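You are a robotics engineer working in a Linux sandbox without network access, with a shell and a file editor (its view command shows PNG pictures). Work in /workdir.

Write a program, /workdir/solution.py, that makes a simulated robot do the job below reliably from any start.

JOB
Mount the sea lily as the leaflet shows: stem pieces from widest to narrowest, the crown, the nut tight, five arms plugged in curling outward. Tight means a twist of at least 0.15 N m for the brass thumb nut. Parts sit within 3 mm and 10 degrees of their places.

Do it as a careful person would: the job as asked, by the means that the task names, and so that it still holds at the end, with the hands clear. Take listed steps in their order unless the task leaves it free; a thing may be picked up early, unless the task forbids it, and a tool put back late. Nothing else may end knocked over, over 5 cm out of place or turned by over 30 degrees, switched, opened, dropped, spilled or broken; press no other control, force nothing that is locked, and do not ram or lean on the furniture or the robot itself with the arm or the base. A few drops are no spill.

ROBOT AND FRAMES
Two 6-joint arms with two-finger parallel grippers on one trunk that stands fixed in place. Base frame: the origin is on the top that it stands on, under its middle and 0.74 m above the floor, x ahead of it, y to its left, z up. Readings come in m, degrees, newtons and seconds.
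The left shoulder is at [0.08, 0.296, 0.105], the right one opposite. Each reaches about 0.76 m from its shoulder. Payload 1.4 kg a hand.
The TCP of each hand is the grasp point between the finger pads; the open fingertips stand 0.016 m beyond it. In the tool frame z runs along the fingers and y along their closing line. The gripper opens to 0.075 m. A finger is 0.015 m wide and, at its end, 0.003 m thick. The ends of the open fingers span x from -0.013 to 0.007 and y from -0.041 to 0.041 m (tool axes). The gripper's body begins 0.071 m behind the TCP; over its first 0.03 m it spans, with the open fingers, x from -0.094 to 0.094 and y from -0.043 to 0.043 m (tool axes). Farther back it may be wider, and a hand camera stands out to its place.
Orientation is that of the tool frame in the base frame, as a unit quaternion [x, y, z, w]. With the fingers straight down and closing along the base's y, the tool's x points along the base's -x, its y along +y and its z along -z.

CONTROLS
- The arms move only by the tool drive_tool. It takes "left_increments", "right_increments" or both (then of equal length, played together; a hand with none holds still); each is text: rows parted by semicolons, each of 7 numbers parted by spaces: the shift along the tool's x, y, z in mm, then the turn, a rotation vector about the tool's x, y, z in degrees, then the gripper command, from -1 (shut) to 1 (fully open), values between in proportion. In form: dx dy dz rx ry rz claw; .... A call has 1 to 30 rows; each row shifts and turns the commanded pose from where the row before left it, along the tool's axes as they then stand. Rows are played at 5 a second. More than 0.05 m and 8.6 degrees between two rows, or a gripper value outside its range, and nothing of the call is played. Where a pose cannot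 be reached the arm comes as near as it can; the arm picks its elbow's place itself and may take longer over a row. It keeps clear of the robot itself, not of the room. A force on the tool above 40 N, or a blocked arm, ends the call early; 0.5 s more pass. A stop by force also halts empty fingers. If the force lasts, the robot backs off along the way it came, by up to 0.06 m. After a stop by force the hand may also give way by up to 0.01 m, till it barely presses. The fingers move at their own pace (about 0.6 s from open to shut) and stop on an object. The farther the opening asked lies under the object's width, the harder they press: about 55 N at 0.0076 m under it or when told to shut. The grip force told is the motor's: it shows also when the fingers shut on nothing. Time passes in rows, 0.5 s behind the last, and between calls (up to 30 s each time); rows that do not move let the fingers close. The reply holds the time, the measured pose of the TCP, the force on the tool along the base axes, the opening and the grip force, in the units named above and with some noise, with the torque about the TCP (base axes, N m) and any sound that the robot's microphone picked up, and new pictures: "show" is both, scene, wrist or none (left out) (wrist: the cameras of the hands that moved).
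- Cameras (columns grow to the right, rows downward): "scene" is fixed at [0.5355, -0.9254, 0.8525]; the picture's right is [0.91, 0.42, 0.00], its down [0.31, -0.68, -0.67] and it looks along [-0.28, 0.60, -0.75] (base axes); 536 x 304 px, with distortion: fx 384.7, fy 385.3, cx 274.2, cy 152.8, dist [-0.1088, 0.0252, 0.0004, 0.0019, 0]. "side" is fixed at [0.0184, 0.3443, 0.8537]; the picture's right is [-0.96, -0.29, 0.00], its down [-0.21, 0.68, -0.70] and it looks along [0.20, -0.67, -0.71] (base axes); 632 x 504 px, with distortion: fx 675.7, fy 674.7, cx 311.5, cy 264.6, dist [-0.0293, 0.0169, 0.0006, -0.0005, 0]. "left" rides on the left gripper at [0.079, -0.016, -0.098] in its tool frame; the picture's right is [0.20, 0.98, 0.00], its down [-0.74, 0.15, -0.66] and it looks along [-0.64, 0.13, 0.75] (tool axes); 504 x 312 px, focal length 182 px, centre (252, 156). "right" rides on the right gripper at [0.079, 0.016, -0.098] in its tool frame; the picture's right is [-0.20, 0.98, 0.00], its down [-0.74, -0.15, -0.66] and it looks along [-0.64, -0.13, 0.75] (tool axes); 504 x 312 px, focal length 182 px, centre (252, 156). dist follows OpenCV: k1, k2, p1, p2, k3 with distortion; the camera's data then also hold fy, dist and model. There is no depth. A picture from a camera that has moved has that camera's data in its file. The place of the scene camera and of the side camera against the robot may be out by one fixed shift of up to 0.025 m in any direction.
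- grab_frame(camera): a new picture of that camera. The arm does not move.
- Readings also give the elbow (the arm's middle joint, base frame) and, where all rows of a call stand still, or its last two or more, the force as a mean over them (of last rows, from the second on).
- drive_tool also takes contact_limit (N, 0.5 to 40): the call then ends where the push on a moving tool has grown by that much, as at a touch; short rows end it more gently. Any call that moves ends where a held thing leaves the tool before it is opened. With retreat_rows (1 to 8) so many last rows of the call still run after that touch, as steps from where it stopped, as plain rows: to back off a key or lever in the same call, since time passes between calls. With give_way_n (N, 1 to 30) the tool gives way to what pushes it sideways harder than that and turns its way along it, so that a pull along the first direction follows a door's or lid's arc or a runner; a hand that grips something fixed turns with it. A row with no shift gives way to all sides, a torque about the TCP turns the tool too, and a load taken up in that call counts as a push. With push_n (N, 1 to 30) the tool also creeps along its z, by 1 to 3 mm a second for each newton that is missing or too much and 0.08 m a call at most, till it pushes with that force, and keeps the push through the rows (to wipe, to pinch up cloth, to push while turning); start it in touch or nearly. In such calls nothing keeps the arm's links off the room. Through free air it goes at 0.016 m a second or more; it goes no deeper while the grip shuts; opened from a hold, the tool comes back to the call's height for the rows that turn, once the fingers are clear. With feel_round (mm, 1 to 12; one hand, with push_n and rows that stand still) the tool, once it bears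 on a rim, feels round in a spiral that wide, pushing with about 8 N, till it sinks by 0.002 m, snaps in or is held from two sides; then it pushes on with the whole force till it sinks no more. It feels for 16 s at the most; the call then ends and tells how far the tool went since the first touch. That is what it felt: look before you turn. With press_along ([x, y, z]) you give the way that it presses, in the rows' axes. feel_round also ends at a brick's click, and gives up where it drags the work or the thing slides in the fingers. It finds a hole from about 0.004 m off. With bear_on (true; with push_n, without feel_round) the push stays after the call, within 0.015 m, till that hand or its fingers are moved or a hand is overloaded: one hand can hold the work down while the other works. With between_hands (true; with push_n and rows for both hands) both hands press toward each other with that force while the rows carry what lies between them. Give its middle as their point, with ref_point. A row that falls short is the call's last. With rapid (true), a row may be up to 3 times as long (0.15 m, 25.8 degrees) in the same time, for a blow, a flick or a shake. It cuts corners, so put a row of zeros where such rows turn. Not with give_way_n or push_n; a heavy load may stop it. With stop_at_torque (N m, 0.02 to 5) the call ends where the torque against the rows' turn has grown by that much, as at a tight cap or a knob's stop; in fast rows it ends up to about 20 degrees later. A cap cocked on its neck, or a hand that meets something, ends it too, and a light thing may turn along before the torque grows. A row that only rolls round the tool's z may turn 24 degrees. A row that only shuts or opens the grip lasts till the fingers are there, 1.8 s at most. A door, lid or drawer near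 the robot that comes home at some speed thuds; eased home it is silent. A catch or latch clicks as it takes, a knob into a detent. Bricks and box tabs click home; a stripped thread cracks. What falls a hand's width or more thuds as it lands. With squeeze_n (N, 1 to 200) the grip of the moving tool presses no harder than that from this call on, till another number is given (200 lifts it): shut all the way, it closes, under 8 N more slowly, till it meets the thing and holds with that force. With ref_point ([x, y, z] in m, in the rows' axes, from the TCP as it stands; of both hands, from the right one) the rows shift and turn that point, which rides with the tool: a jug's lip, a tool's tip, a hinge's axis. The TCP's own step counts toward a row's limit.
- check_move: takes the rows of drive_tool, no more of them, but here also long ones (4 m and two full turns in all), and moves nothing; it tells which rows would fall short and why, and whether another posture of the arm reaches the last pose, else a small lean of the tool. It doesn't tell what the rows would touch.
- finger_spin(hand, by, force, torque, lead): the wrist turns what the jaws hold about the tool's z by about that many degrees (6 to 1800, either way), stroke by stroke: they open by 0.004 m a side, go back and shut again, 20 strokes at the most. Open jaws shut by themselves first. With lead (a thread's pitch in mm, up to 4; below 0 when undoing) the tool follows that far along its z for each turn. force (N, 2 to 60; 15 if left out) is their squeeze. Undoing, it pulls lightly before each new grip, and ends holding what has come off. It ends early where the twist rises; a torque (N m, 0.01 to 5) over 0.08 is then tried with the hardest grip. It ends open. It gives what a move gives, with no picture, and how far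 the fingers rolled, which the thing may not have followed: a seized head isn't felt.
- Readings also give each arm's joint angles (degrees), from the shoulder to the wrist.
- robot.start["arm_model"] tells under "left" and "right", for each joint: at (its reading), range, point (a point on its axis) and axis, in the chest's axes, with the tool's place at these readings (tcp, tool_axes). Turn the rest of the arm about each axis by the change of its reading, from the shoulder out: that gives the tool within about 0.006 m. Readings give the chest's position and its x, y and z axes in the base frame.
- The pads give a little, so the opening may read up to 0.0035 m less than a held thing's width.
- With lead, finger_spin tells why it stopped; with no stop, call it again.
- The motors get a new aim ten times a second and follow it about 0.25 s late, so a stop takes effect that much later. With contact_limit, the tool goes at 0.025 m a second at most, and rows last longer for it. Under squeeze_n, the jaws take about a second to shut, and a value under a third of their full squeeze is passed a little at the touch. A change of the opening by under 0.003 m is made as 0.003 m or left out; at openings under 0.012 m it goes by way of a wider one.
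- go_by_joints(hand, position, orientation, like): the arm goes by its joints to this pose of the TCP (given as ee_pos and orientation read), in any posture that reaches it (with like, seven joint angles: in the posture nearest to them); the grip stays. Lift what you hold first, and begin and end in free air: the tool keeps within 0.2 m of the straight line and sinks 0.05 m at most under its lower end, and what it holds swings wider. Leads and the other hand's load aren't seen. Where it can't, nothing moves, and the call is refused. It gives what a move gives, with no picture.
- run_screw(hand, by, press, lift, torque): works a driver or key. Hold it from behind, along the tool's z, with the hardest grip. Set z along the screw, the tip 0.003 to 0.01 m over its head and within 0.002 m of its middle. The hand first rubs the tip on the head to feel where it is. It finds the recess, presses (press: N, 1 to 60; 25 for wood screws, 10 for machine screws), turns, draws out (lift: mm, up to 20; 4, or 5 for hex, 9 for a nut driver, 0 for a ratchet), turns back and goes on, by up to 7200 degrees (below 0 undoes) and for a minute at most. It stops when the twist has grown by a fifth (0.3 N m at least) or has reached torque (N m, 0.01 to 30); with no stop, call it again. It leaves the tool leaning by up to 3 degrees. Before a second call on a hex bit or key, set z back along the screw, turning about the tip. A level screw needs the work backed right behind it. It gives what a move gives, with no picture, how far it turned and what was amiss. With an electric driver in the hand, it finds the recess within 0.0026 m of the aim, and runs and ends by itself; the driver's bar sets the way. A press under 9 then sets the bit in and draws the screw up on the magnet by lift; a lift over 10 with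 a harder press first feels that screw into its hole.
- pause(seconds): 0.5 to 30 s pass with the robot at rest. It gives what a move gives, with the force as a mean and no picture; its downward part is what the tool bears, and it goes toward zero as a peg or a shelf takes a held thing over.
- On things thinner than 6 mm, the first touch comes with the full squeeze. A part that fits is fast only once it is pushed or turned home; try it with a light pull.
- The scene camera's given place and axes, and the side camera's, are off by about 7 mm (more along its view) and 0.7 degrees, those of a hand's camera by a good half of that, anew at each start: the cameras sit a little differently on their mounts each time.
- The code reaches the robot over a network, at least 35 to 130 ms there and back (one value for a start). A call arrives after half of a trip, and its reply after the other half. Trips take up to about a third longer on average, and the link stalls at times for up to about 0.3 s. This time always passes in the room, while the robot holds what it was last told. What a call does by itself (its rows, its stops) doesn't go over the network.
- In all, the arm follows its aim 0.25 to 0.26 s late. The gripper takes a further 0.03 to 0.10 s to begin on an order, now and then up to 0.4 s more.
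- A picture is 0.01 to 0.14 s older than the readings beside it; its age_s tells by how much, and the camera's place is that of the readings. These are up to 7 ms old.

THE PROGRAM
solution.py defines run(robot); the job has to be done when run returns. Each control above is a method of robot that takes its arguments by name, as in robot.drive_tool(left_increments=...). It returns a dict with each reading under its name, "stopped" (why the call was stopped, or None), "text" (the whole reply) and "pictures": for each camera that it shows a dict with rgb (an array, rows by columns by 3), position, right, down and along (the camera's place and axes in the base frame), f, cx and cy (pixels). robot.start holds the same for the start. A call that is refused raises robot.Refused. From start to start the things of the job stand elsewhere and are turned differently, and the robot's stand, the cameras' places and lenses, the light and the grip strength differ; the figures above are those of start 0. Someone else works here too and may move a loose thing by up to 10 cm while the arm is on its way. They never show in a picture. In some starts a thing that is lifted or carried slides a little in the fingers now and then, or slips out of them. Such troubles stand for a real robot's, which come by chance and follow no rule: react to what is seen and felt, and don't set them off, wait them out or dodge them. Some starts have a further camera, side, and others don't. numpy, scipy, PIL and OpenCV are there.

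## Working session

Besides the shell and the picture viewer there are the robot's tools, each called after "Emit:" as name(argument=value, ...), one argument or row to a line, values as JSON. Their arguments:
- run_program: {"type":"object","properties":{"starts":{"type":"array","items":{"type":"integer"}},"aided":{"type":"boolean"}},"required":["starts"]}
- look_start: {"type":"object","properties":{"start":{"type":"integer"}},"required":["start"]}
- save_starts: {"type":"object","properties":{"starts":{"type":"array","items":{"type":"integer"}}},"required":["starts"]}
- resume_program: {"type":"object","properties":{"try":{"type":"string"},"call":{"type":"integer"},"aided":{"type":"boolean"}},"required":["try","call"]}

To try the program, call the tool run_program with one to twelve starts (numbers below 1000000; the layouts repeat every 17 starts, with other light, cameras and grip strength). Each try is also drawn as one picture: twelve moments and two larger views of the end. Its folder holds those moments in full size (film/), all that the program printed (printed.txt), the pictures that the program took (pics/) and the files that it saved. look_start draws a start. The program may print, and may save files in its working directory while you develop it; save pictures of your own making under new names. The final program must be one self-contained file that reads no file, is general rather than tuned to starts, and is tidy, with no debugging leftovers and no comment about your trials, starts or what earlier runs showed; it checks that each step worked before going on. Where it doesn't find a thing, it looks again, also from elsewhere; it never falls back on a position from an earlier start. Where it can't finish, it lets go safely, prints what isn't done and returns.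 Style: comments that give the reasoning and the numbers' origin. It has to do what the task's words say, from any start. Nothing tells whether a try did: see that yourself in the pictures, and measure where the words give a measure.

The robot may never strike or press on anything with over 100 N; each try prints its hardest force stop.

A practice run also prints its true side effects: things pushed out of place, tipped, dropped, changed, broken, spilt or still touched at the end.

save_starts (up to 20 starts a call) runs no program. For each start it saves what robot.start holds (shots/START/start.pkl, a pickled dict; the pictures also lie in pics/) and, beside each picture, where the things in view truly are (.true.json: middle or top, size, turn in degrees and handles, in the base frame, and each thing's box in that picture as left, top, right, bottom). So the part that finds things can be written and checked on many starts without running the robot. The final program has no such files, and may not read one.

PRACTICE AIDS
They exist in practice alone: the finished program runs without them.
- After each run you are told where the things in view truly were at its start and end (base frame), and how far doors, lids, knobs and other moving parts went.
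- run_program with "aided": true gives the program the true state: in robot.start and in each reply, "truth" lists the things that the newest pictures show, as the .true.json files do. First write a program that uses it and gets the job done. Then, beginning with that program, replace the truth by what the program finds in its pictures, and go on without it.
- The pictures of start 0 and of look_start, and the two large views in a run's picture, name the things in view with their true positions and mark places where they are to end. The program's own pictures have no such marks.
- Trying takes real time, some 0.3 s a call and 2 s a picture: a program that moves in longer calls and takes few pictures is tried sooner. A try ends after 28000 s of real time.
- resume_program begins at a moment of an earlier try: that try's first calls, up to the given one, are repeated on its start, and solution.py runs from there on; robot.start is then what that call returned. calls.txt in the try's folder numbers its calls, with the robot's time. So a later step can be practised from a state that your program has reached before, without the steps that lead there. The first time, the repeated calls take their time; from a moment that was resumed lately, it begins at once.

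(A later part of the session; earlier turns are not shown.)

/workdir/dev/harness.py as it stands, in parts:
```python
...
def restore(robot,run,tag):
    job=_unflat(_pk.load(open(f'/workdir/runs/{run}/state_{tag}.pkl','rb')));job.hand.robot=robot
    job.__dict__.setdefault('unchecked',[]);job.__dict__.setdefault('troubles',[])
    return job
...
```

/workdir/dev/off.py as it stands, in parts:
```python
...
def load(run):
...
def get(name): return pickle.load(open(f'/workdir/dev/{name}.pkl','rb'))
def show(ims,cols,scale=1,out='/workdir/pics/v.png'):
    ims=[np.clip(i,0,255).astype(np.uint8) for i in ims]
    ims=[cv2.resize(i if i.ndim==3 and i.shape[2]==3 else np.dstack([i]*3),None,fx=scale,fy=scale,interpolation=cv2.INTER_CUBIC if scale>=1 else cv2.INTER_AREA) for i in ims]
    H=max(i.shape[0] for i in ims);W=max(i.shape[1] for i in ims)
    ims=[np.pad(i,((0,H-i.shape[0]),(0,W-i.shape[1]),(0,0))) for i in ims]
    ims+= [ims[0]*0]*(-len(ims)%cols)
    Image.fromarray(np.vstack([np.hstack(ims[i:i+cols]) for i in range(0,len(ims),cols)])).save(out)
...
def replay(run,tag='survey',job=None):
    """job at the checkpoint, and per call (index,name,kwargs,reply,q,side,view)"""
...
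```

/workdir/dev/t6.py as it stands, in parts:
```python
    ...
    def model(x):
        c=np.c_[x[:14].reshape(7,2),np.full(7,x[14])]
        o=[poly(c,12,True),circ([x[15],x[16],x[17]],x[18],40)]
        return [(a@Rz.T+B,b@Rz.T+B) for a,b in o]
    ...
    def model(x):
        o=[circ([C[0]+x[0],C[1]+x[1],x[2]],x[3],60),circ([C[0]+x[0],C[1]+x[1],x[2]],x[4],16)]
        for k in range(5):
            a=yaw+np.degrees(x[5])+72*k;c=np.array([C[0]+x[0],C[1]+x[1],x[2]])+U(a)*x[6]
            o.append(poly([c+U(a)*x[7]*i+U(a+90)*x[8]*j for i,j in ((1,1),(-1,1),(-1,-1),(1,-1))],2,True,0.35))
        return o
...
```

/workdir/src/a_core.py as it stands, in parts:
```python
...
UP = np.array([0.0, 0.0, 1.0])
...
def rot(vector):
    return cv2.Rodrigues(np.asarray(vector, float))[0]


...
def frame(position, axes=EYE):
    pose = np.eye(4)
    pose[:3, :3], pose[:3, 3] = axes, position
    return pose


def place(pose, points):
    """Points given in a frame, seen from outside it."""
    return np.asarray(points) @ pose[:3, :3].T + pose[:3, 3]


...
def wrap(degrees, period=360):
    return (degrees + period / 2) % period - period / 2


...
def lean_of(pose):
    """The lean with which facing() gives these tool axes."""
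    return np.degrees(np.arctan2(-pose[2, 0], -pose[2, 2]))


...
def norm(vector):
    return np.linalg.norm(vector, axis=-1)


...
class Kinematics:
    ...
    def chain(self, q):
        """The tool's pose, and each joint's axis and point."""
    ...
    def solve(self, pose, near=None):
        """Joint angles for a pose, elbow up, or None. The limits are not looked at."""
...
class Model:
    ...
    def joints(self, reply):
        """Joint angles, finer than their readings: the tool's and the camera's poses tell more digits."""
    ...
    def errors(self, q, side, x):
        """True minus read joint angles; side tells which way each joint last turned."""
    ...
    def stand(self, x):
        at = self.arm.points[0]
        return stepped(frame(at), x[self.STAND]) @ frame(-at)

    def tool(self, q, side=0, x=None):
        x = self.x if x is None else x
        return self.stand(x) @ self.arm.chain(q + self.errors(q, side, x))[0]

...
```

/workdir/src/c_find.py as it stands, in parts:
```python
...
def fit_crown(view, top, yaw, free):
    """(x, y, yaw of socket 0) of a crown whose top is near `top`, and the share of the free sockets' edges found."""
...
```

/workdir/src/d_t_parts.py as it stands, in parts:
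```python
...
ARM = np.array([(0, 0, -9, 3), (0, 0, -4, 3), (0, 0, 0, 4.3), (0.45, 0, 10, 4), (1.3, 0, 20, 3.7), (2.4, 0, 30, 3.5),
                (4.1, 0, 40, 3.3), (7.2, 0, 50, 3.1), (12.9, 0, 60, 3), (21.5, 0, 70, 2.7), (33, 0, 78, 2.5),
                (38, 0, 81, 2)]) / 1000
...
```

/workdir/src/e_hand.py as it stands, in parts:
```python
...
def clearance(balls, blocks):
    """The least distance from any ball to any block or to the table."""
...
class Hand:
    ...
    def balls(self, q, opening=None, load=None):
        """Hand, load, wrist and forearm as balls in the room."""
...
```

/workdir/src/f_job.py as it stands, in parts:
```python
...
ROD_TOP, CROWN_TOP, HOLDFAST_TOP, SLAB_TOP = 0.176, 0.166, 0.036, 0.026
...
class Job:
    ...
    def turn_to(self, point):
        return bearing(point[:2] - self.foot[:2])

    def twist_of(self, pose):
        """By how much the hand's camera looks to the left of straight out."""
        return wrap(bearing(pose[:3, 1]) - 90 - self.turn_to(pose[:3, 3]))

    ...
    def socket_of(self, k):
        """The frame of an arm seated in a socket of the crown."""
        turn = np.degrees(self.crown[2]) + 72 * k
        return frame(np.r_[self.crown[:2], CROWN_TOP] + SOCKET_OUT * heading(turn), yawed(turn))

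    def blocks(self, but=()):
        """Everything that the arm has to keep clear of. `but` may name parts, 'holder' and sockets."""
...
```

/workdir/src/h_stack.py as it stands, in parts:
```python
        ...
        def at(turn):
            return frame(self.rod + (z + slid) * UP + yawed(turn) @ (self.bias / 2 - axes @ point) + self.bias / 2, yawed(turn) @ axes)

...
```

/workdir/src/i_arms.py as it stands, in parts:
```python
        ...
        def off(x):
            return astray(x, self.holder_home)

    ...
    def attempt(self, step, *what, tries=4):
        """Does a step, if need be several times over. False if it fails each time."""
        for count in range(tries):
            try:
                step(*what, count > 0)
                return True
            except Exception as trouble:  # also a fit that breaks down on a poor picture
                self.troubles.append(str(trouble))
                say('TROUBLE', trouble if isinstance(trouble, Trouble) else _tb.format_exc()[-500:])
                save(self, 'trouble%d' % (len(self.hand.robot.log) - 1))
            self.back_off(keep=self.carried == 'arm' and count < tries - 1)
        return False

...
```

Emit:
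run_program(
  starts=[34,37,40,44,45,46,47,49],
)

```text
start 34: the program ran to its end; ended at 1812 s after 714 calls; force stops 1, the hardest at 50 N; side effects: none; picture: runs/043_start34/film.png
truly, at the start (base frame, m): sea lily base middle [0.33, -0.26, 0.088], turned -54.0 degrees; widest stem piece middle [0.163, -0.26, 0.01], turned -56.0 degrees; wide stem piece middle [0.236, -0.085, 0.01], turned -50.0 degrees; middling stem piece middle [0.102, -0.186, 0.01], turned -78.0 degrees; narrow stem piece middle [0.153, -0.389, 0.01], turned -59.0 degrees; narrowest stem piece middle [0.283, -0.115, 0.01], turned -17.0 degrees; sea lily crown middle [0.317, -0.536, 0.015], turned -9.0 degrees; feathery arm middle [0.468, -0.415, 0.056], turned 67.0 degrees; feathery arm middle [0.5, -0.428, 0.056], turned 67.0 degrees; feathery arm middle [0.531, -0.442, 0.056], turned 67.0 degrees; feathery arm middle [0.562, -0.455, 0.056], turned 67.0 degrees; feathery arm middle [0.594, -0.468, 0.056], turned 67.0 degrees; brass thumb nut middle [0.239, -0.422, 0.006], turned -122.0 degrees; arm holder middle [0.524, -0.459, 0.011], turned -23.0 degrees
truly, at the end (base frame, m): sea lily base middle [0.334, -0.255, 0.088], turned -47.0 degrees; widest stem piece middle [0.332, -0.257, 0.046], turned -20.0 degrees; wide stem piece middle [0.332, -0.258, 0.066], turned -91.0 degrees; middling stem piece middle [0.332, -0.257, 0.086], turned -95.0 degrees; narrow stem piece middle [0.333, -0.257, 0.106], turned 42.0 degrees; narrowest stem piece middle [0.332, -0.257, 0.126], turned -50.0 degrees; sea lily crown middle [0.332, -0.258, 0.151], turned 19.0 degrees; feathery arm middle [0.372, -0.258, 0.201], turned 1.0 degrees; feathery arm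 middle [0.344, -0.219, 0.201], turned 73.0 degrees; feathery arm middle [0.299, -0.235, 0.201], turned 145.0 degrees; feathery arm middle [0.301, -0.281, 0.201], turned -143.0 degrees; feathery arm middle [0.344, -0.296, 0.201], turned -71.0 degrees; brass thumb nut middle [0.332, -0.257, 0.172], turned -88.0 degrees; arm holder middle [0.522, -0.459, 0.011], turned -23.0 degrees
rist'} OOR: row 1 (row 1: joint 4 at its end (1 is at the shoulder); short by 0.009 m and 3.0 degrees)
[501 1104]    >> drive_tool {'show': 'wrist'} OOR: row 1 (row 1: joint 4 at its end (1 is at the shoulder); short by 0.01 m and 3.0 degrees)
[502 1105]    >> drive_tool {'show': 'wrist'} OOR: row 1 (row 1: joint 4 at its end (1 is at the shoulder); short by 0.01 m and 3.0 degrees)
[502 1105] TROUBLE the arm did not get to its goal
[505 1111]    >> drive_tool {'show': 'wrist'} stopped in row 2 (right hand): the force on the tool passed its limit at 50 N (the readings are from after the stop)
[505 1111] TROUBLE the arm met something on its way
[508 1121] ARM GONE 1
[526 1200] inspect arm 2 0.3275 [ 269.56 -553.14    4.3 ] [0. 1. 0.]
[528 1207] inspect arm 2 0.3282 [ 394.71 -685.12   13.87] [ 0.93 -0.09 -0.35]
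[530 1215] inspect arm 2 0.3212 [ 260.64 -545.96    4.3 ] [0. 1. 0.]
[530 1215] TROUBLE the arm is nowhere to be seen
[550 1301] inspect arm 2 0.34 [ 364.99 -648.92    4.3 ] [0. 1. 0.]
[552 1307] inspect arm 2 0.3873 [ 269.16 -554.07    4.3 ] [0. 1. 0.]
[554 1314] inspect arm 2 0.3557 [ 178.81 -463.87    4.3 ] [0. 1. 0.]
[554 1314] TROUBLE the arm is nowhere to be seen
[590 1405]    >> drive_tool {} OOR: row 21 (row 21: the arm can't take that pose from this posture; short by 0.014 m and 2.0 degrees)
[608 1490] inspect arm 2 0.337 [ 373.44 -655.35    4.3 ] [0. 1. 0.]
[610 1497] inspect arm 2 0.3469 [ 318.68 -600.97    4.3 ] [ 0. -1.  0.]
[612 1504] inspect arm 2 0.3584 [ 179.54 -465.25    4.3 ] [0. 1. 0.]
[614 1511] inspect arm 2 0.3368 [ 338.8  -620.66    4.3 ] [ 0. -1.  0.]
[614 1511] TROUBLE the arm is nowhere to be seen
[636 1609] inspect arm 2 0.3745 [ 371.78 -656.62    4.3 ] [0. 1. 0.]
[638 1617] inspect arm 2 0.3545 [ 278.83 -561.53    4.3 ] [ 0. -1.  0.]
[640 1624] inspect arm 2 0.3482 [ 178.95 -465.09    4.3 ] [0. 1. 0.]
[642 1631] inspect arm 2 0.3419 [ 288.31 -571.77    4.3 ] [0. 1. 0.]
[642 1631] TROUBLE the arm is nowhere to be seen
[677 1713] TROUBLE the arm met something on its way
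[678 1715]    >> drive_tool {} OOR: row 1 (row 1: joint 4 at its end (1 is at the shoulder); short by 0.0 m and 6.0 degrees)
[680 1722] TROUBLE the arm met something on its way
[684 1733] TROUBLE the arm met something on its way
[687 1740] TROUBLE the arm met something on its way
[713 1809] DONE [] 6.977 2.498
Not done: 1 of the arms are not plugged in. Troubles: the arm met something on its way; the arm did not get to its goal; the arm is nowhere to be seen.

start 37: the program ran to its end; ended at 1176 s after 538 calls; force stops 1, the hardest at 45 N; side effects: none; picture: runs/043_start37/film.png
truly, at the start (base frame, m): sea lily base middle [0.368, -0.284, 0.088], turned -60.0 degrees; widest stem piece middle [0.199, -0.253, 0.01], turned -48.0 degrees; wide stem piece middle [0.266, -0.081, 0.01], turned -29.0 degrees; middling stem piece middle [0.118, -0.127, 0.01], turned -41.0 degrees; narrow stem piece middle [0.211, -0.32, 0.01], turned -9.0 degrees; narrowest stem piece middle [0.244, -0.147, 0.01], turned -44.0 degrees; sea lily crown middle [0.34, -0.496, 0.015], turned -49.0 degrees; feathery arm middle [0.508, -0.415, 0.056], turned 54.0 degrees; feathery arm middle [0.535, -0.435, 0.056], turned 54.0 degrees; feathery arm middle [0.563, -0.456, 0.056], turned 54.0 degrees; feathery arm middle [0.59, -0.476, 0.056], turned 54.0 degrees; feathery arm middle [0.617, -0.496, 0.056], turned 54.0 degrees; brass thumb nut middle [0.261, -0.358, 0.006], turned -150.0 degrees; sea lily leaflet middle [0.511, -0.045, 0.133], turned -40.0 degrees; arm holder middle [0.552, -0.47, 0.011], turned -36.0 degrees
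truly, at the end (base frame, m): sea lily base middle [0.362, -0.285, 0.088], turned 133.0 degrees; widest stem piece middle [0.363, -0.283, 0.046], turned 149.0 degrees; wide stem piece middle [0.364, -0.283, 0.066], turned 122.0 degrees; middling stem piece middle [0.364, -0.283, 0.086], turned 102.0 degrees; narrow stem piece middle [0.364, -0.283, 0.106], turned -147.0 degrees; narrowest stem piece middle [0.364, -0.283, 0.126], turned 112.0 degrees; sea lily crown middle [0.364, -0.283, 0.151], turned 131.0 degrees; feathery arm middle [0.325, -0.287, 0.201], turned -175.0 degrees; feathery arm middle [0.356, -0.322, 0.201], turned -103.0 degrees; feathery arm middle [0.398, -0.304, 0.201], turned -31.0 degrees; feathery arm middle [0.589, -0.475, 0.056], turned 54.0 degrees; feathery arm middle [0.617, -0.496, 0.056], turned 54.0 degrees; brass thumb nut middle [0.364, -0.283, 0.172], turned 34.0 degrees; sea lily leaflet middle [0.511, -0.045, 0.133], turned -40.0 degrees; arm holder middle [0.551, -0.47, 0.011], turned -36.0 degrees
0 degrees)
[497 1089]    >> drive_tool {'show': 'wrist'} OOR: row 1 (row 1: joint 4 at its end (1 is at the shoulder); short by 0.01 m and 3.0 degrees)
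[497 1089] TROUBLE the arm did not get to its goal
[500 1095]    >> drive_tool {} OOR: row 1 (row 1: joint 4 at its end (1 is at the shoulder); short by 0.014 m and 0.0 degrees)
[501 1096]    >> drive_tool {} OOR: row 1 (row 1: joint 4 at its end (1 is at the shoulder); short by 0.014 m and 0.0 degrees)
[502 1096]    >> drive_tool {} OOR: row 1 (row 1: joint 4 at its end (1 is at the shoulder); short by 0.014 m and 0.0 degrees)
[502 1096] TROUBLE the arm did not get to its goal
[505 1103]    >> drive_tool {'show': 'wrist'} OOR: row 1 (row 1: joint 4 at its end (1 is at the shoulder); short by 0.01 m and 3.0 degrees)
[506 1103]    >> drive_tool {'show': 'wrist'} OOR: row 1 (row 1: joint 4 at its end (1 is at the shoulder); short by 0.01 m and 3.0 degrees)
[507 1104]    >> drive_tool {'show': 'wrist'} OOR: row 1 (row 1: joint 4 at its end (1 is at the shoulder); short by 0.01 m and 3.0 degrees)
[507 1104] TROUBLE the arm did not get to its goal
[510 1110]    >> drive_tool {'show': 'wrist'} OOR: row 1 (row 1: joint 4 at its end (1 is at the shoulder); short by 0.01 m and 3.0 degrees)
[511 1111]    >> drive_tool {'show': 'wrist'} OOR: row 1 (row 1: joint 4 at its end (1 is at the shoulder); short by 0.01 m and 3.0 degrees)
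[512 1112]    >> drive_tool {'show': 'wrist'} OOR: row 1 (row 1: joint 4 at its end (1 is at the shoulder); short by 0.009 m and 3.0 degrees)
[512 1112] TROUBLE the arm did not get to its goal
[515 1118]    >> drive_tool {'show': 'wrist'} OOR: row 1 (row 1: joint 4 at its end (1 is at the shoulder); short by 0.01 m and 3.0 degrees)
[516 1119]    >> drive_tool {'show': 'wrist'} OOR: row 1 (row 1: joint 4 at its end (1 is at the shoulder); short by 0.009 m and 3.0 degrees)
[517 1120]    >> drive_tool {'show': 'wrist'} OOR: row 1 (row 1: joint 4 at its end (1 is at the shoulder); short by 0.009 m and 3.0 degrees)
[517 1120] TROUBLE the arm did not get to its goal
[520 1126]    >> drive_tool {'show': 'wrist'} stopped in row 6 (right hand): the force on the tool passed its limit at 45 N (the readings are from after the stop)
[520 1126] TROUBLE the arm met something on its way
[537 1173] DONE [] -98.48 -0.5765
Not done: 2 of the arms are not plugged in; the base is not back in its place. Troubles: a part slipped out of the fingers; the arm met something on its way; the arm did not get to its goal.

start 40: the program ran to its end; ended at 1265 s after 559 calls; force stops 0; side effects: none; picture: runs/043_start40/film.png
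truly, at the start (base frame, m): sea lily base middle [0.338, -0.255, 0.088], turned -44.0 degrees; widest stem piece middle [0.159, -0.268, 0.01], turned -32.0 degrees; wide stem piece middle [0.247, -0.162, 0.01], turned -58.0 degrees; middling stem piece middle [0.132, -0.099, 0.01], turned -79.0 degrees; narrow stem piece middle [0.158, -0.357, 0.01], turned -63.0 degrees; narrowest stem piece middle [0.213, -0.117, 0.01], turned -63.0 degrees; sea lily crown middle [0.305, -0.485, 0.015], turned -53.0 degrees; feathery arm middle [0.486, -0.403, 0.056], turned 22.0 degrees; feathery arm middle [0.498, -0.434, 0.056], turned 22.0 degrees; feathery arm middle [0.511, -0.466, 0.056], turned 22.0 degrees; feathery arm middle [0.523, -0.498, 0.056], turned 22.0 degrees; feathery arm middle [0.536, -0.529, 0.056], turned 22.0 degrees; brass thumb nut middle [0.238, -0.422, 0.006], turned -125.0 degrees; arm holder middle [0.494, -0.473, 0.011], turned -68.0 degrees; sea lily leaflet middle [0.456, -0.07, 0.133], turned -54.0 degrees
truly, at the end (base frame, m): sea lily base middle [0.345, -0.252, 0.088], turned -40.0 degrees; widest stem piece middle [0.343, -0.254, 0.046], turned -35.0 degrees; wide stem piece middle [0.344, -0.254, 0.066], turned -86.0 degrees; middling stem piece middle [0.344, -0.255, 0.086], turned -135.0 degrees; narrow stem piece middle [0.343, -0.254, 0.106], turned 26.0 degrees; narrowest stem piece middle [0.344, -0.254, 0.126], turned -105.0 degrees; sea lily crown middle [0.344, -0.254, 0.151], turned 31.0 degrees; feathery arm middle [0.383, -0.246, 0.201], turned 12.0 degrees; feathery arm middle [0.347, -0.215, 0.201], turned 84.0 degrees; feathery arm middle [0.308, -0.239, 0.201], turned 157.0 degrees; feathery arm middle [0.318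, -0.284, 0.201], turned -131.0 degrees; feathery arm middle [0.364, -0.289, 0.201], turned -59.0 degrees; brass thumb nut middle [0.344, -0.254, 0.172], turned -97.0 degrees; arm holder middle [0.493, -0.474, 0.011], turned -68.0 degrees; sea lily leaflet middle [0.456, -0.07, 0.133], turned -54.0 degrees
[52 84] moved widest stem piece [-1.27  0.49  0.  ]
[319 721]    >> drive_tool {'stop_at_torque': 0.2} stopped in row 12 (right hand): the torque grew by the amount asked
[420 942] TROUBLE the arm met something on its way
[457 1036]    >> drive_tool {} OOR: row 24 (row 24: joint 4 at its end (1 is at the shoulder); short by 0.016 m and 4.0 degrees)
[545 1220]    >> drive_tool {} OOR: row 20 (row 20: the arm can't take that pose from this posture; short by 0.011 m and 2.0 degrees)
[558 1259] DONE [] 3.753 -0.3428
The sea lily is mounted.

start 44: the program ran to its end; ended at 1031 s after 506 calls; force stops 1, the hardest at 45 N; side effects: none; picture: runs/043_start44/film.png
truly, at the start (base frame, m): sea lily base middle [0.34, -0.251, 0.088], turned -64.0 degrees; widest stem piece middle [0.134, -0.262, 0.01], turned -58.0 degrees; wide stem piece middle [0.237, -0.131, 0.01], turned -50.0 degrees; middling stem piece middle [0.149, -0.046, 0.01], turned -9.0 degrees; narrow stem piece middle [0.241, -0.407, 0.01], turned -66.0 degrees; narrowest stem piece middle [0.181, -0.19, 0.01], turned -67.0 degrees; sea lily crown middle [0.376, -0.489, 0.015], turned -53.0 degrees; feathery arm middle [0.567, -0.356, 0.056], turned 17.0 degrees; feathery arm middle [0.577, -0.389, 0.056], turned 17.0 degrees; feathery arm middle [0.587, -0.421, 0.056], turned 17.0 degrees; feathery arm middle [0.597, -0.454, 0.056], turned 17.0 degrees; feathery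 arm middle [0.607, -0.486, 0.056], turned 17.0 degrees; brass thumb nut middle [0.317, -0.4, 0.006], turned -115.0 degrees; arm holder middle [0.569, -0.427, 0.011], turned -73.0 degrees
truly, at the end (base frame, m): sea lily base middle [0.338, -0.249, 0.088], turned 137.0 degrees; widest stem piece middle [0.34, -0.246, 0.046], turned -125.0 degrees; wide stem piece middle [0.339, -0.247, 0.066], turned 113.0 degrees; middling stem piece middle [0.339, -0.246, 0.086], turned 128.0 degrees; narrow stem piece middle [0.339, -0.247, 0.106], turned 179.0 degrees; narrowest stem piece middle [0.34, -0.246, 0.126], turned 139.0 degrees; sea lily crown middle [0.34, -0.246, 0.151], turned -150.0 degrees; feathery arm middle [0.301, -0.253, 0.201], turned -168.0 degrees; feathery arm middle [0.335, -0.286, 0.201], turned -96.0 degrees; feathery arm middle [0.376, -0.264, 0.201], turned -24.0 degrees; feathery arm middle [0.597, -0.456, 0.056], turned 18.0 degrees; feathery arm middle [0.607, -0.489, 0.056], turned 18.0 degrees; brass thumb nut middle [0.339, -0.246, 0.172], turned 82.0 degrees; arm holder middle [0.568, -0.429, 0.011], turned -72.0 degrees
how': 'wrist'} OOR: row 1 (row 1: joint 4 at its end (1 is at the shoulder); short by 0.011 m and 3.0 degrees)
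[476 967] TROUBLE the arm did not get to its goal
[479 973]    >> drive_tool {} OOR: row 1 (row 1: joint 4 at its end (1 is at the shoulder); short by 0.013 m and 0.0 degrees)
[480 974]    >> drive_tool {} OOR: row 1 (row 1: joint 4 at its end (1 is at the shoulder); short by 0.013 m and 0.0 degrees)
[481 975]    >> drive_tool {} OOR: row 1 (row 1: joint 4 at its end (1 is at the shoulder); short by 0.013 m and 0.0 degrees)
[481 975] TROUBLE the arm did not get to its goal
[484 981]    >> drive_tool {'show': 'wrist'} OOR: row 1 (row 1: joint 4 at its end (1 is at the shoulder); short by 0.011 m and 3.0 degrees)
[485 982]    >> drive_tool {'show': 'wrist'} OOR: row 1 (row 1: joint 4 at its end (1 is at the shoulder); short by 0.011 m and 3.0 degrees)
[486 982]    >> drive_tool {'show': 'wrist'} OOR: row 1 (row 1: joint 4 at its end (1 is at the shoulder); short by 0.01 m and 3.0 degrees)
[486 982] TROUBLE the arm did not get to its goal
[489 989]    >> drive_tool {'show': 'wrist'} OOR: row 1 (row 1: joint 4 at its end (1 is at the shoulder); short by 0.01 m and 3.0 degrees)
[490 989]    >> drive_tool {'show': 'wrist'} OOR: row 1 (row 1: joint 4 at its end (1 is at the shoulder); short by 0.01 m and 3.0 degrees)
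[491 990]    >> drive_tool {'show': 'wrist'} OOR: row 1 (row 1: joint 4 at its end (1 is at the shoulder); short by 0.01 m and 3.0 degrees)
[491 990] TROUBLE the arm did not get to its goal
[494 996]    >> drive_tool {'show': 'wrist'} OOR: row 1 (row 1: joint 4 at its end (1 is at the shoulder); short by 0.01 m and 3.0 degrees)
[495 997]    >> drive_tool {'show': 'wrist'} OOR: row 1 (row 1: joint 4 at its end (1 is at the shoulder); short by 0.01 m and 3.0 degrees)
[496 998]    >> drive_tool {'show': 'wrist'} OOR: row 1 (row 1: joint 4 at its end (1 is at the shoulder); short by 0.01 m and 3.0 degrees)
[496 998] TROUBLE the arm did not get to its goal
[499 1004]    >> drive_tool {'show': 'wrist'} OOR: row 3 (row 3: joint 4 at its end (1 is at the shoulder); short by 0.002 m and 4.0 degrees) stopped in row 3 (right hand): the force on the tool passed its limit at 45 N (the readings are from after the stop)
[499 1004] TROUBLE the arm met something on its way
[504 1022] DONE [] -89.37 1.828
Not done: 2 of the arms are not plugged in; the base is not back in its place. Troubles: the arm met something on its way; the arm did not get to its goal.

start 45: the program ran to its end; ended at 1476 s after 640 calls; force stops 0; side effects: none; picture: runs/043_start45/film.png
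truly, at the start (base frame, m): sea lily base middle [0.375, -0.267, 0.088], turned -25.0 degrees; widest stem piece middle [0.187, -0.394, 0.01], turned -16.0 degrees; wide stem piece middle [0.277, -0.136, 0.01], turned -71.0 degrees; middling stem piece middle [0.147, -0.212, 0.01], turned -78.0 degrees; narrow stem piece middle [0.261, -0.399, 0.01], turned -84.0 degrees; narrowest stem piece middle [0.232, -0.113, 0.01], turned -65.0 degrees; sea lily crown middle [0.354, -0.528, 0.015], turned -64.0 degrees; feathery arm middle [0.487, -0.387, 0.056], turned 23.0 degrees; feathery arm middle [0.501, -0.418, 0.056], turned 23.0 degrees; feathery arm middle [0.514, -0.449, 0.056], turned 23.0 degrees; feathery arm middle [0.528, -0.48, 0.056], turned 23.0 degrees; feathery arm middle [0.541, -0.512, 0.056], turned 23.0 degrees; brass thumb nut middle [0.321, -0.446, 0.006], turned -144.0 degrees; arm holder middle [0.497, -0.457, 0.011], turned -67.0 degrees
truly, at the end (base frame, m): sea lily base middle [0.297, -0.251, 0.088], turned -18.0 degrees; widest stem piece middle [0.297, -0.254, 0.046], turned 56.0 degrees; wide stem piece middle [0.296, -0.254, 0.066], turned -95.0 degrees; middling stem piece middle [0.296, -0.254, 0.086], turned -73.0 degrees; narrow stem piece middle [0.296, -0.254, 0.106], turned -44.0 degrees; narrowest stem piece middle [0.296, -0.254, 0.126], turned -96.0 degrees; sea lily crown middle [0.297, -0.254, 0.151], turned -21.0 degrees; feathery arm middle [0.33, -0.232, 0.201], turned 33.0 degrees; feathery arm middle [0.285, -0.216, 0.201], turned 105.0 degrees; feathery arm middle [0.257, -0.253, 0.201], turned 177.0 degrees; feathery arm middle [0.283, -0.291, 0.201], turned -111.0 degrees; feathery arm middle [0.327, -0.279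, 0.201], turned -38.0 degrees; brass thumb nut middle [0.297, -0.254, 0.172], turned -126.0 degrees; arm holder middle [0.495, -0.457, 0.011], turned -67.0 degrees
[24 74] base moved [-0.08  0.01  0.04]
[96 263] not seen narrow stem piece 0.4874 [-0.01 -0.72  0.    0.    0.    0.  ]
[103 273] not seen narrow stem piece 0.5013 [-0.64  0.02  0.    0.    0.    0.  ]
[111 286] not seen narrow stem piece 0.5026 [-0.04  1.06  0.    0.    0.    0.  ]
[118 296] not seen narrow stem piece 0.5071 [ 0.64 -0.07  0.    0.    0.    0.  ]
[125 307] not seen narrow stem piece 0.524 [ 0.67 -0.14  0.    0.    0.    0.  ]
[132 317] not seen narrow stem piece 0.5168 [ 0.76 -0.94  0.    0.    0.    0.  ]
[139 328] not seen narrow stem piece 0.5302 [ 0.67 -0.18  0.    0.    0.    0.  ]
[147 340] not seen narrow stem piece 0.4857 [0.13 0.02 0.   0.   0.   0.  ]
[155 352] not seen narrow stem piece 0.5121 [ 1.01 -1.01  0.    0.    0.    0.  ]
[162 363] not seen narrow stem piece 0.5172 [ 0.31 -0.12  0.    0.    0.    0.  ]
[169 374] not seen narrow stem piece 0.5109 [ 0.23 -0.11  0.    0.    0.    0.  ]
[176 384] not seen narrow stem piece 0.513 [ 0.04 -0.2   0.    0.    0.    0.  ]
[184 396] not seen narrow stem piece 0.5119 [ 0.79 -0.19  0.    0.    0.    0.  ]
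[192 409] not seen narrow stem piece 0.4997 [-0.11  0.24  0.    0.    0.    0.  ]
[199 419] not seen narrow stem piece 0.5168 [-1.13 -0.1   0.    0.    0.    0.  ]
[207 432] not seen narrow stem piece 0.5072 [0.32 0.76 0.   0.   0.   0.  ]
[212 440] TROUBLE could not take hold of the narrow stem piece
[456 1035]    >> drive_tool {'stop_at_torque': 0.2} stopped in row 9 (right hand): the torque grew by the amount asked
[639 1471] DONE [] 4.469 -0.9309
The sea lily is mounted.

start 46: the program ran to its end; ended at 1429 s after 675 calls; force stops 0; side effects: none; picture: runs/043_start46/film.png
truly, at the start (base frame, m): sea lily base middle [0.368, -0.281, 0.088], turned -78.0 degrees; widest stem piece middle [0.214, -0.364, 0.01], turned -28.0 degrees; wide stem piece middle [0.294, -0.055, 0.01], turned -40.0 degrees; middling stem piece middle [0.105, -0.186, 0.01], turned -68.0 degrees; narrow stem piece middle [0.164, -0.289, 0.01], turned -38.0 degrees; narrowest stem piece middle [0.199, -0.151, 0.01], turned -11.0 degrees; sea lily crown middle [0.423, -0.503, 0.015], turned -55.0 degrees; feathery arm middle [0.546, -0.387, 0.056], turned 34.0 degrees; feathery arm middle [0.565, -0.416, 0.056], turned 34.0 degrees; feathery arm middle [0.584, -0.444, 0.056], turned 34.0 degrees; feathery arm middle [0.603, -0.472, 0.056], turned 34.0 degrees; feathery arm middle [0.622, -0.5, 0.056], turned 34.0 degrees; brass thumb nut middle [0.268, -0.432, 0.006], turned -118.0 degrees; arm holder middle [0.569, -0.454, 0.011], turned -56.0 degrees; sea lily leaflet middle [0.588, -0.095, 0.133], turned -43.0 degrees
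truly, at the end (base frame, m): sea lily base middle [0.376, -0.279, 0.088], turned -73.0 degrees; widest stem piece middle [0.373, -0.28, 0.046], turned 26.0 degrees; wide stem piece middle [0.373, -0.281, 0.066], turned -81.0 degrees; middling stem piece middle [0.373, -0.28, 0.086], turned -143.0 degrees; narrow stem piece middle [0.373, -0.28, 0.106], turned -37.0 degrees; narrowest stem piece middle [0.373, -0.28, 0.126], turned -54.0 degrees; sea lily crown middle [0.373, -0.279, 0.151], turned -49.0 degrees; feathery arm middle [0.413, -0.277, 0.201], turned 5.0 degrees; feathery arm middle [0.382, -0.241, 0.201], turned 77.0 degrees; feathery arm middle [0.339, -0.259, 0.201], turned 149.0 degrees; feathery arm middle [0.344, -0.304, 0.202], turned -140.0 degrees; feathery arm middle [0.387, -0.317, 0.201], turned -67.0 degrees; brass thumb nut middle [0.373, -0.28, 0.172], turned -92.0 degrees; arm holder middle [0.571, -0.455, 0.011], turned -55.0 degrees; sea lily leaflet middle [0.588, -0.095, 0.133], turned -43.0 degrees
[116 190] moved middling stem piece [-0.65  1.18  0.  ]
[162 239] not seen narrow stem piece 0.09242 [17.81 -4.71  0.    0.    0.    0.  ]
[465 941]    >> drive_tool {'stop_at_torque': 0.2} stopped in row 10 (right hand): the torque grew by the amount asked
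[671 1418]    >> drive_tool {} the right forearm leant on something, up to 9 N
[672 1419]    >> drive_tool {} the right forearm leant on something, up to 5 N
[674 1426] DONE [] 5.164 24.55
The sea lily is mounted.

start 47: the program ran to its end; ended at 1235 s after 508 calls; force stops 0; side effects: none; picture: runs/043_start47/film.png
truly, at the start (base frame, m): sea lily base middle [0.328, -0.278, 0.088], turned -42.0 degrees; widest stem piece middle [0.176, -0.251, 0.01], turned -45.0 degrees; wide stem piece middle [0.17, -0.08, 0.01], turned -27.0 degrees; middling stem piece middle [0.099, -0.116, 0.01], turned -39.0 degrees; narrow stem piece middle [0.231, -0.449, 0.01], turned -7.0 degrees; narrowest stem piece middle [0.235, -0.202, 0.01], turned -52.0 degrees; sea lily crown middle [0.395, -0.523, 0.015], turned -20.0 degrees; feathery arm middle [0.462, -0.406, 0.056], turned 73.0 degrees; feathery arm middle [0.494, -0.416, 0.056], turned 73.0 degrees; feathery arm middle [0.527, -0.426, 0.056], turned 73.0 degrees; feathery arm middle [0.559, -0.436, 0.056], turned 73.0 degrees; feathery arm middle [0.592, -0.447, 0.056], turned 73.0 degrees; brass thumb nut middle [0.267, -0.406, 0.006], turned -103.0 degrees; sea lily leaflet middle [0.516, -0.032, 0.133], turned -51.0 degrees; arm holder middle [0.521, -0.444, 0.011], turned -17.0 degrees
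truly, at the end (base frame, m): sea lily base middle [0.332, -0.273, 0.088], turned -37.0 degrees; widest stem piece middle [0.331, -0.275, 0.046], turned -19.0 degrees; wide stem piece middle [0.331, -0.276, 0.066], turned -93.0 degrees; middling stem piece middle [0.33, -0.275, 0.086], turned -95.0 degrees; narrow stem piece middle [0.331, -0.275, 0.106], turned 47.0 degrees; narrowest stem piece middle [0.33, -0.276, 0.126], turned -99.0 degrees; sea lily crown middle [0.331, -0.276, 0.151], turned 32.0 degrees; feathery arm middle [0.369, -0.266, 0.201], turned 13.0 degrees; feathery arm middle [0.333, -0.236, 0.201], turned 86.0 degrees; feathery arm middle [0.294, -0.262, 0.201], turned 158.0 degrees; feathery arm middle [0.306, -0.307, 0.201], turned -130.0 degrees; feathery arm middle [0.352, -0.31, 0.201], turned -58.0 degrees; brass thumb nut middle [0.331, -0.276, 0.172], turned -86.0 degrees; arm holder middle [0.519, -0.446, 0.011], turned -17.0 degrees; sea lily leaflet middle [0.516, -0.032, 0.133], turned -51.0 degrees
[298 721]    >> drive_tool {'stop_at_torque': 0.2} stopped in row 11 (right hand): the torque grew by the amount asked
[394 930] no rim
[507 1232] DONE [] 4.472 -1.447
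The sea lily is mounted.

start 49: the program ran to its end; ended at 1316 s after 572 calls; force stops 0; side effects: none; picture: runs/043_start49/film.png
truly, at the start (base frame, m): sea lily base middle [0.365, -0.308, 0.088], turned -40.0 degrees; widest stem piece middle [0.197, -0.268, 0.01], turned -17.0 degrees; wide stem piece middle [0.124, -0.157, 0.01], turned -27.0 degrees; middling stem piece middle [0.185, -0.115, 0.01], turned -80.0 degrees; narrow stem piece middle [0.216, -0.433, 0.01], turned -83.0 degrees; narrowest stem piece middle [0.243, -0.182, 0.01], turned -11.0 degrees; sea lily crown middle [0.404, -0.57, 0.015], turned -26.0 degrees; feathery arm middle [0.574, -0.447, 0.056], turned 9.0 degrees; feathery arm middle [0.58, -0.481, 0.056], turned 9.0 degrees; feathery arm middle [0.585, -0.514, 0.056], turned 9.0 degrees; feathery arm middle [0.591, -0.548, 0.056], turned 9.0 degrees; feathery arm middle [0.596, -0.581, 0.056], turned 9.0 degrees; brass thumb nut middle [0.289, -0.48, 0.006], turned -98.0 degrees; sea lily leaflet middle [0.486, -0.044, 0.133], turned -58.0 degrees; arm holder middle [0.567, -0.517, 0.011], turned -81.0 degrees
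truly, at the end (base frame, m): sea lily base middle [0.373, -0.307, 0.088], turned -36.0 degrees; widest stem piece middle [0.371, -0.31, 0.046], turned -7.0 degrees; wide stem piece middle [0.371, -0.31, 0.066], turned -72.0 degrees; middling stem piece middle [0.371, -0.31, 0.086], turned -135.0 degrees; narrow stem piece middle [0.372, -0.31, 0.106], turned -39.0 degrees; narrowest stem piece middle [0.371, -0.31, 0.126], turned -41.0 degrees; sea lily crown middle [0.371, -0.31, 0.151], turned 34.0 degrees; feathery arm middle [0.409, -0.299, 0.201], turned 15.0 degrees; feathery arm middle [0.371, -0.27, 0.201], turned 88.0 degrees; feathery arm middle [0.333, -0.297, 0.201], turned 160.0 degrees; feathery arm middle [0.347, -0.341, 0.201], turned -128.0 degrees; feathery arm middle [0.392, -0.343, 0.201], turned -56.0 degrees; brass thumb nut middle [0.372, -0.31, 0.172], turned -72.0 degrees; sea lily leaflet middle [0.486, -0.044, 0.133], turned -58.0 degrees; arm holder middle [0.566, -0.516, 0.011], turned -80.0 degrees
[153 341] not seen nut 0.04934 [-11.64   3.38  -0.     0.     0.     0.  ]
[156 348] not seen nut 0.602 [ 2.39 -1.97 -0.    0.    0.    0.  ]
[377 862]    >> drive_tool {'stop_at_torque': 0.2} stopped in row 14 (right hand): the torque grew by the amount asked
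[483 1091] TROUBLE the arm met something on its way
[571 1309] DONE [] 4.514 -0.4895
The sea lily is mounted.
```

```bash
cd /workdir && for s in 34 37 44; do grep -v "stop_at_torque" runs/043_start$s/printed.txt | head -3 | cut -c1-150; done; cat > dev/seq.py <<'EOF'
exec(open('/workdir/dev/off.py').read())
for a in sys.argv[1:]:
    run,i,j=a.split(':');job=restore(None,run,'survey');m=job.hand.model;L=pickle.load(open(f'/workdir/runs/{run}/log.pkl','rb'));print(run)
    for k in range(int(i),int(j)+1):
        n,kw,r=L[k]
        if 'right_joint angles' not in r: continue
        q=m.joints(r);p=m.tool(q);print(' ',k,kw.get('right_increments','').count(';')+1,np.degrees(q).round().astype(int),(p[:3,3]*1000).round().astype(int),'tw %.0f lean %.0f'%(job.twist_of(p),lean_of(p)),r['right_width'],np.round(r['right_ft_force']).astype(int))
EOF
python3 dev/seq.py 043_start40:415:420 043_start49:479:483; python3 -c "
exec(open('/workdir/dev/off.py').read());job=restore(None,'043_start40','survey');print({k:np.degrees(v).round() for k,v in job.hand.arm.__dict__.items() if 'ran' in k or 'lim' in k or k in('low','high')})"
```

```text
[380 854] no rim
[467 1051] TROUBLE the arm met something on its way
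[470 1057]    >> drive_tool {'show': 'wrist'} OOR: row 3 (row 3: joint 4 at its end (1 is at the shoulder); short by 0.01 m and 3.0 degrees)
[21 66]    >> drive_tool {} OOR: row 1 (row 1: the arm would meet the robot's body; short by 0.005 m and 1.0 degrees)
[22 67]    >> drive_tool {} OOR: row 1 (row 1: the arm would meet the robot's body; short by 0.005 m and 1.0 degrees)
[142 311]    >> drive_tool {'show': 'wrist'} heard: thud stopped in row 5 (right hand): the held thing left the tool
[95 100] moved widest stem piece [-0.21 -1.12  0.  ]
[461 944] TROUBLE the arm met something on its way
[464 950]    >> drive_tool {'show': 'wrist'} OOR: row 3 (row 3: joint 4 at its end (1 is at the shoulder); short by 0.003 m and 1.0 degrees)
043_start40
  415 10 [ -1 -17 105  57  56 -41] [ 332 -238  214] tw 37 lean 45 0.0057 [-1  0  3]
  416 1 [ -1 -17 104  57  56 -41] [ 332 -238  214] tw 37 lean 45 0.0057 [-2  1 -2]
  417 29 [ 20 -15 103  58 122  41] [ 340 -265  214] tw -38 lean 44 0.0059 [-2 -6 -5]
  418 3 [ 20 -15 103  58 123  43] [ 342 -268  215] tw -40 lean 45 0.02 [-1  0  0]
  419 7 [ 24 -12  88  75 126  48] [ 321 -258  263] tw -43 lean 45 0.02 [-2 -2 -4]
  420 20 [  4 -24  94  72  86  -5] [ 273 -279  260] tw 4 lean 35 0.02 [ 2  2 10]
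043_start49
  479 1 [-10  -9 101  56  58 -35] [ 378 -296  208] tw 36 lean 45 0.0056 [-2  1 -3]
  480 29 [  7  -7  98  60 123  44] [ 381 -324  208] tw -39 lean 44 0.0059 [-2  0  1]
  481 3 [  7  -7  98  60 123  47] [ 380 -325  209] tw -41 lean 44 0.0199 [-1 -1 -1]
  482 7 [ 11  -5  84  75 126  51] [ 365 -314  258] tw -44 lean 44 0.0199 [-5 -1 -7]
  483 20 [ -6 -18  92  74  88   0] [ 306 -324  262] tw 3 lean 35 0.0199 [ 3  1 11]
{'limits': array([[-148.,  173.],
       [ -88.,  118.],
       [   2.,  175.],
       [ -88.,   88.],
       [   2.,  178.],
       [-118.,  118.]])}
```

```bash
cd /workdir && grep -n "TROUBLE" runs/043_start37/printed.txt | head -3; python3 dev/seq.py 043_start34:466:470 043_start44:460:464;  cat > /tmp/f.py <<'EOF'
exec(open('/workdir/dev/off.py').read())
for run,n in (('043_start40',420),('043_start49',483),('043_start44',461)):
    job,L=replay(run,'trouble%d'%n);h=job.hand;p=h.arm.chain(L[n-1]['q'])[0];q=L[n-1]['q'];B=job.blocks();print(run,job.plugged)
    for i,row in enumerate(L[n]['k']['right_increments'].split(';')):
        r=np.array(row.split(),float);p=p@frame(r[:3]/1000,rot(np.radians(r[3:6])))
        q=h.arm.solve(p,q) if hasattr(h.arm,'solve') else None
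        if i%3==1: print('  ',np.degrees(q).round(),(p[:3,3]*1000).round(),'%.0f'%(clearance(h.balls(q),B)*1000))
    print(L[n]['r']['text'][:10],np.degrees(job.crown[2])-job.turn_to(job.rod))
EOF
grep -n "    def " src/a_core.py | tr '\n' ' '; python3 /tmp/f.py
```

```text
4:[142 311] TROUBLE a part slipped out of the fingers
6:[153 335] TROUBLE a part slipped out of the fingers
9:[482 1066] TROUBLE the arm met something on its way
043_start34
  466 7 [ 23 -12  89  78 127  48] [ 325 -257  262] tw -44 lean 44 0.02 [ 0 -3 -3]
  467 22 [  4 -24  95  76  88  -6] [ 272 -281  260] tw 4 lean 35 0.02 [ 1  1 13]
  468 3 [  3 -24  95  76  88  -6] [ 273 -283  260] tw 4 lean 35 0.032 [ 0  0 12]
  469 1 [  3 -24  95  76  88  -6] [ 273 -283  260] tw 4 lean 35 0.032 [ 1  0 12]
  470 6 [  3 -25  96  76  88  -7] [ 271 -283  257] tw 5 lean 35 0.02 [ 1  1 22]
043_start44
  460 7 [ 26 -12  86  76 127  46] [ 316 -249  268] tw -44 lean 44 0.0198 [ 0  0 -5]
  461 19 [  8 -26  95  74  89  -8] [ 257 -270  261] tw 3 lean 35 0.0198 [ 1  1 12]
  462 3 [  8 -26  95  74  89  -8] [ 258 -272  261] tw 4 lean 35 0.0317 [ 1  0 10]
  463 1 [  8 -26  95  74  89  -8] [ 258 -272  261] tw 4 lean 35 0.0317 [ 0  0 10]
  464 6 [  8 -27  96  73  87  -8] [ 256 -267  255] tw 3 lean 34 0.0198 [ 3  1 18]
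101:    def __init__(self, start): 111:    def chain(self, q): 120:    def jacobian(self, q): 124:    def solve(self, pose, near=None): 139:    def room(self, q): 170:    def __init__(self, start): 175:    def joints(self, reply): 187:    def errors(self, q, side, x): 197:    def stand(self, x): 201:    def tool(self, q, side=0, x=None): 205:    def mount(self, x=None): 208:    def readings_for(self, pose, side=0, near=None): 043_start40 [0, 1, 2]
   [ 24.  -8.  77.  82. 126.  48.] [ 341. -253.  298.] 46
   [ 23.  -8.  75.  84. 123.  44.] [ 335. -257.  302.] 47
   [ 18. -12.  81.  83. 114.  31.] [ 313. -267.  283.] 31
   [ 14. -15.  86.  82. 106.  20.] [ 295. -274.  268.] 29
   [  8. -19.  92.  81.  96.   6.] [ 274. -280.  251.] 40
   [  4. -23.  97.  81.  87.  -5.] [ 260. -281.  238.] 44
   [  4. -23.  97.  80.  87.  -6.] [ 259. -281.  237.] 45
time: 942. -104.89336880897652
043_start49 [0, 1, 2]
   [ 11.  -1.  74.  82. 126.  51.] [ 370. -313.  283.] 41
   [  9.  -1.  71.  85. 123.  48.] [ 362. -314.  288.] 43
   [  5.  -5.  77.  84. 114.  35.] [ 337. -319.  271.] 28
   [  2.  -9.  82.  83. 106.  25.] [ 316. -320.  257.] 29
   [ -3. -13.  89.  82.  96.  10.] [ 290. -320.  241.] 43
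   [ -6. -17.  94.  82.  88.  -0.] [ 273. -318.  229.] 49
   [ -6. -17.  95.  82.  88.  -1.] [ 272. -317.  228.] 50
time: 1090 -104.7198529868735
043_start44 [4, 0, 1]
   [ 26.  -8.  75.  83. 127.  46.] [ 336. -249.  306.] 48
   [ 25.  -8.  73.  86. 124.  43.] [ 329. -253.  310.] 48
   [ 20. -13.  80.  84. 114.  29.] [ 305. -264.  290.] 31
   [ 16. -16.  85.  83. 106.  18.] [ 286. -270.  274.] 29
   [ 11. -21.  92.  82.  96.   3.] [ 264. -275.  254.] 42
   [  7. -25.  98.  81.  88.  -8.] [ 249. -277.  240.] 47
time: 944. -37.99103547649467
```

```bash
cd /workdir && python3 dev/seq.py 043_start34:500:506 043_start46:668:673; sed -n 3,7p runs/043_start37/printed.txt | cut -c1-130; awk -F'[][]' '($2>=136 && $2<=165)' runs/043_start37/more.txt | cut -c1-130; awk -F'[][]' '($2>=640)' runs/043_start46/more.txt | grep -v tap | cut -c1-130; grep -E " (crown|base|turned) " runs/043_start46/more.txt | tail -9 | cut -c1-100
```

```text
043_start34
  500 6 [  3 -27  98  74  87  -7] [ 271 -281  255] tw 5 lean 37 0.02 [-4 -1 31]
  501 7 [  3 -27  98  74  87  -7] [ 271 -281  255] tw 5 lean 37 0.0203 [-5 -1 31]
  502 7 [  3 -27  98  74  87  -7] [ 271 -281  255] tw 5 lean 37 0.0203 [-4 -1 32]
  503 3 [  3 -27  98  74  87  -7] [ 272 -283  256] tw 5 lean 37 0.032 [-6 -2 33]
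  504 1 [  3 -27  98  74  87  -7] [ 272 -283  256] tw 5 lean 37 0.032 [-5 -2 32]
  505 20 [  3 -27  98  70  88  -4] [ 285 -281  267] tw 2 lean 41 0.0322 [-1  0  0]
  506 3 [  3 -27  98  72  88  -4] [ 277 -282  261] tw 2 lean 39 0.0442 [ 0 -1  1]
043_start46
  668 6 [-17  46  64  64  92  48] [ 488 -417   19] tw -46 lean 8 0.0749 [ 2 -1  0]
  669 3 [-17  45  64  64  92  48] [ 487 -417   19] tw -46 lean 8 0.0597 [0 0 0]
  670 7 [-16  57  43  74  91  45] [ 519 -424   19] tw -42 lean 8 0.0597 [-8  2 -1]
  671 6 [-16  57  42  74  91  44] [ 522 -422   21] tw -42 lean 8 0.0597 [-16   4  -5]
  672 3 [-16  57  41  74  91  44] [ 524 -423   25] tw -42 lean 8 0.0749 [-2  0  1]
  673 2 [-16  57  36  79  91  44] [ 521 -419   46] tw -42 lean 8 0.0749 [ 0 -1  0]
[142 311]    >> drive_tool {'show': 'wrist'} heard: thud stopped in row 5 (right hand): the held thing left the tool
[142 311] TROUBLE a part slipped out of the fingers
[153 335]    >> drive_tool {'show': 'wrist'} stopped in row 5 (right hand): the held thing left the tool
[153 335] TROUBLE a part slipped out of the fingers
[355 800]    >> drive_tool {'stop_at_torque': 0.2} stopped in row 15 (right hand): the torque grew by the amount asked
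[140] grip crown True 0.0568 52.1 [2.65 0.34 6.81]
[142] saved trouble142
[146] plan crown [ 338.34 -499.58   15.  ] 0.0 18.0 None
[151] grip crown True 0.0566 52.1 [1.74 0.5  5.97]
[153] saved trouble153
[157] plan crown [ 345.32 -486.44   15.  ] 0.0 18.0 None
[162] grip crown True 0.0571 52.4 [ 2.17 -0.9   6.23]
[164] at rod 0.0568 [-0.25  0.51  2.29]
[644] in [ -0.06   1.56 -12.1 ] [-0.2 -0.4  1.2]
[646] turned -80 -76.15713029186863 [-0.3 -3.1 -1.2] [0.02, -0.1, 0.87]
[649] base [ -2.91  -3.8  291.44] []
[649] saved arm5
[656] regrip 0 0.0056
[657] turned -50.78223458518228 -45.994017244872964 [-3.3 -0.2 -0.5] [-0.19, -0.19, 0.86]
[660] base [  7.14   3.89 -37.62] []
[661] socket 3 1.3322988
[662] socket 4 0.4684064
[663] holder [  0.02   0.36 -11.86]
[663] drag [ 0.52 -0.47 -1.06] [ 0.55 -0.47 -1.  ] 0.075 8.0
[671] dragged 0.0597 [-15.7   3.5  -4.6]
[674] holder [ 1.8  0.7 13.2]
[586] over crown 0.0056 35.810030023511615 slid 3.5629301655080714
[595] turned -84 -80.32482644334821 [ 1.1 -0.4  1. ] [-0.25, -0.27, 0.72]
[598] base [  3.11  -2.9  -72.45] []
[599] crown [4] [-0.6  -2.81] -249.15165635633852 -1.492239288368 1.0 []
[631] over crown 0.0056 36.33206212484225 slid 0.8399478311626185
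[646] turned -80 -76.15713029186863 [-0.3 -3.1 -1.2] [0.02, -0.1, 0.87]
[649] base [ -2.91  -3.8  291.44] []
[657] turned -50.78223458518228 -45.994017244872964 [-3.3 -0.2 -0.5] [-0.19, -0.19, 0.86]
[660] base [  7.14   3.89 -37.62] []
```

```bash
cd /workdir && grep -E " crown \[" runs/043_start46/more.txt | head -3 | cut -c1-100;  grep -E " base " runs/043_start46/more.txt | head -3 | cut -c1-100; grep -E "narrow stem" runs/043_start45/more.txt | sed -n '1,2p;33,36p' | cut -c1-100; cat > /tmp/f.py <<'EOF'
exec(open('/workdir/dev/off.py').read())
import re
job,L=replay('043_start46','arm5');h=job.hand;ims=[]
job.base=job.base+[.00714,.00389,np.radians(-37.62)];job.crown=np.r_[job.base[:2],job.crown[2]+np.radians(-37.62)]
v=L[662]['v'];print('share',fit_crown(v,job.rod+CROWN_TOP*UP,job.crown[2],[4])[1])
for i in (669,671,673):
    q=L[i]['q'];pose,ax,at=h.arm.chain(q+h.model.errors(q,0,h.model.x));at=place(h.model.stand(h.model.x),at);u=(at[3]-at[2])/norm(at[3]-at[2]);R=np.array([u,ax[2],np.cross(u,ax[2])])
    print(i,at[2]*1000,ax[2],*[((place(job.socket_of(k),ARM[-1,:3])-at[2])@R.T*1000).round() for k in range(5)][:5])
job=restore(None,'043_start46','tight');n=int(re.findall(r'\[(\d+)\] grip crown',open('runs/043_start46/more.txt').read())[-1])
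V=[l['v'] for l in L[n+1:n+60] if l and l['v']][:3];print(np.degrees(job.base[2]))
for v in V:
    top=job.rod+(CROWN_TOP if v is not V[0] else ROD_TOP+0.044)*UP;x,s=fit_crown(v,top,None,range(5));print(wrap(np.degrees(x[2]-job.base[2])+90,72),s,job.twist_of(v.tool));ims.append(v.rgb[:200,130:370])
job,L=replay('043_start45','survey');print({k:p[:2,3].round(3) for k,p in job.loose.items() if 'narrow ' in k});ims+=[L[96]['v'].rgb[:200,130:370]]
show(ims,4,1.3)
EOF
python3 /tmp/f.py
```

```text
[297] plan crown [ 406.28 -518.34   15.  ] 0.0 16.0 None
[471] crown [0, 1, 2, 3, 4] [-0.82 -0.36] 1.0970789335233084 None 0.85 []
[502] crown [2, 3, 4] [-0.31  0.78] -33.267602858292356 -0.4789308532819592 1.0 []
[470] base [ 0.58  0.29 -0.24] []
[501] base [ -0.76   0.83 -33.89] []
[535] base [ -0.87   3.51 -73.71] []
[95] plan narrow stem piece [ 220.35 -113.04   10.  ] 0.0 12.0 None
[99] grip narrow stem piece True 0.0166 54.2 [1.73 0.01 7.42]
[220] plan narrow stem piece [ 248.31 -397.87   10.  ] 0.0 12.0 None
[224] grip narrow stem piece True 0.021 53.9 [ 1.2  -0.04  7.45]
share 0.25
669 [ 249.45 -361.14  290.4 ] [0.29 0.96 0.  ] [147. 119. -28.] [ 89. 157. -34.] [ 35. 113. -40.] [ 61.  48. -37.] [130.  52. -30.]
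671 [ 283.28 -368.43  247.59] [ 0.28  0.96 -0.  ] [110. 116.  -8.] [ 51. 154.  -4.] [ -3. 110.  -0.] [22. 45. -2.] [91. 48. -7.]
673 [ 283.93 -367.14  247.2 ] [ 0.27  0.96 -0.  ] [109. 114. -19.] [ 51. 152.  -9.] [ -2. 109.   0.] [22. 43. -4.] [ 90.  46. -16.]
280.93701472572377
-18.354021451982135 0.525 0.24856081994249735
21.747657594737717 1.0 0.05765621188709247
21.71719570564713 1.0 2.6706980897187407
{'narrow stem piece': array([ 0.25, -0.4 ])}
```

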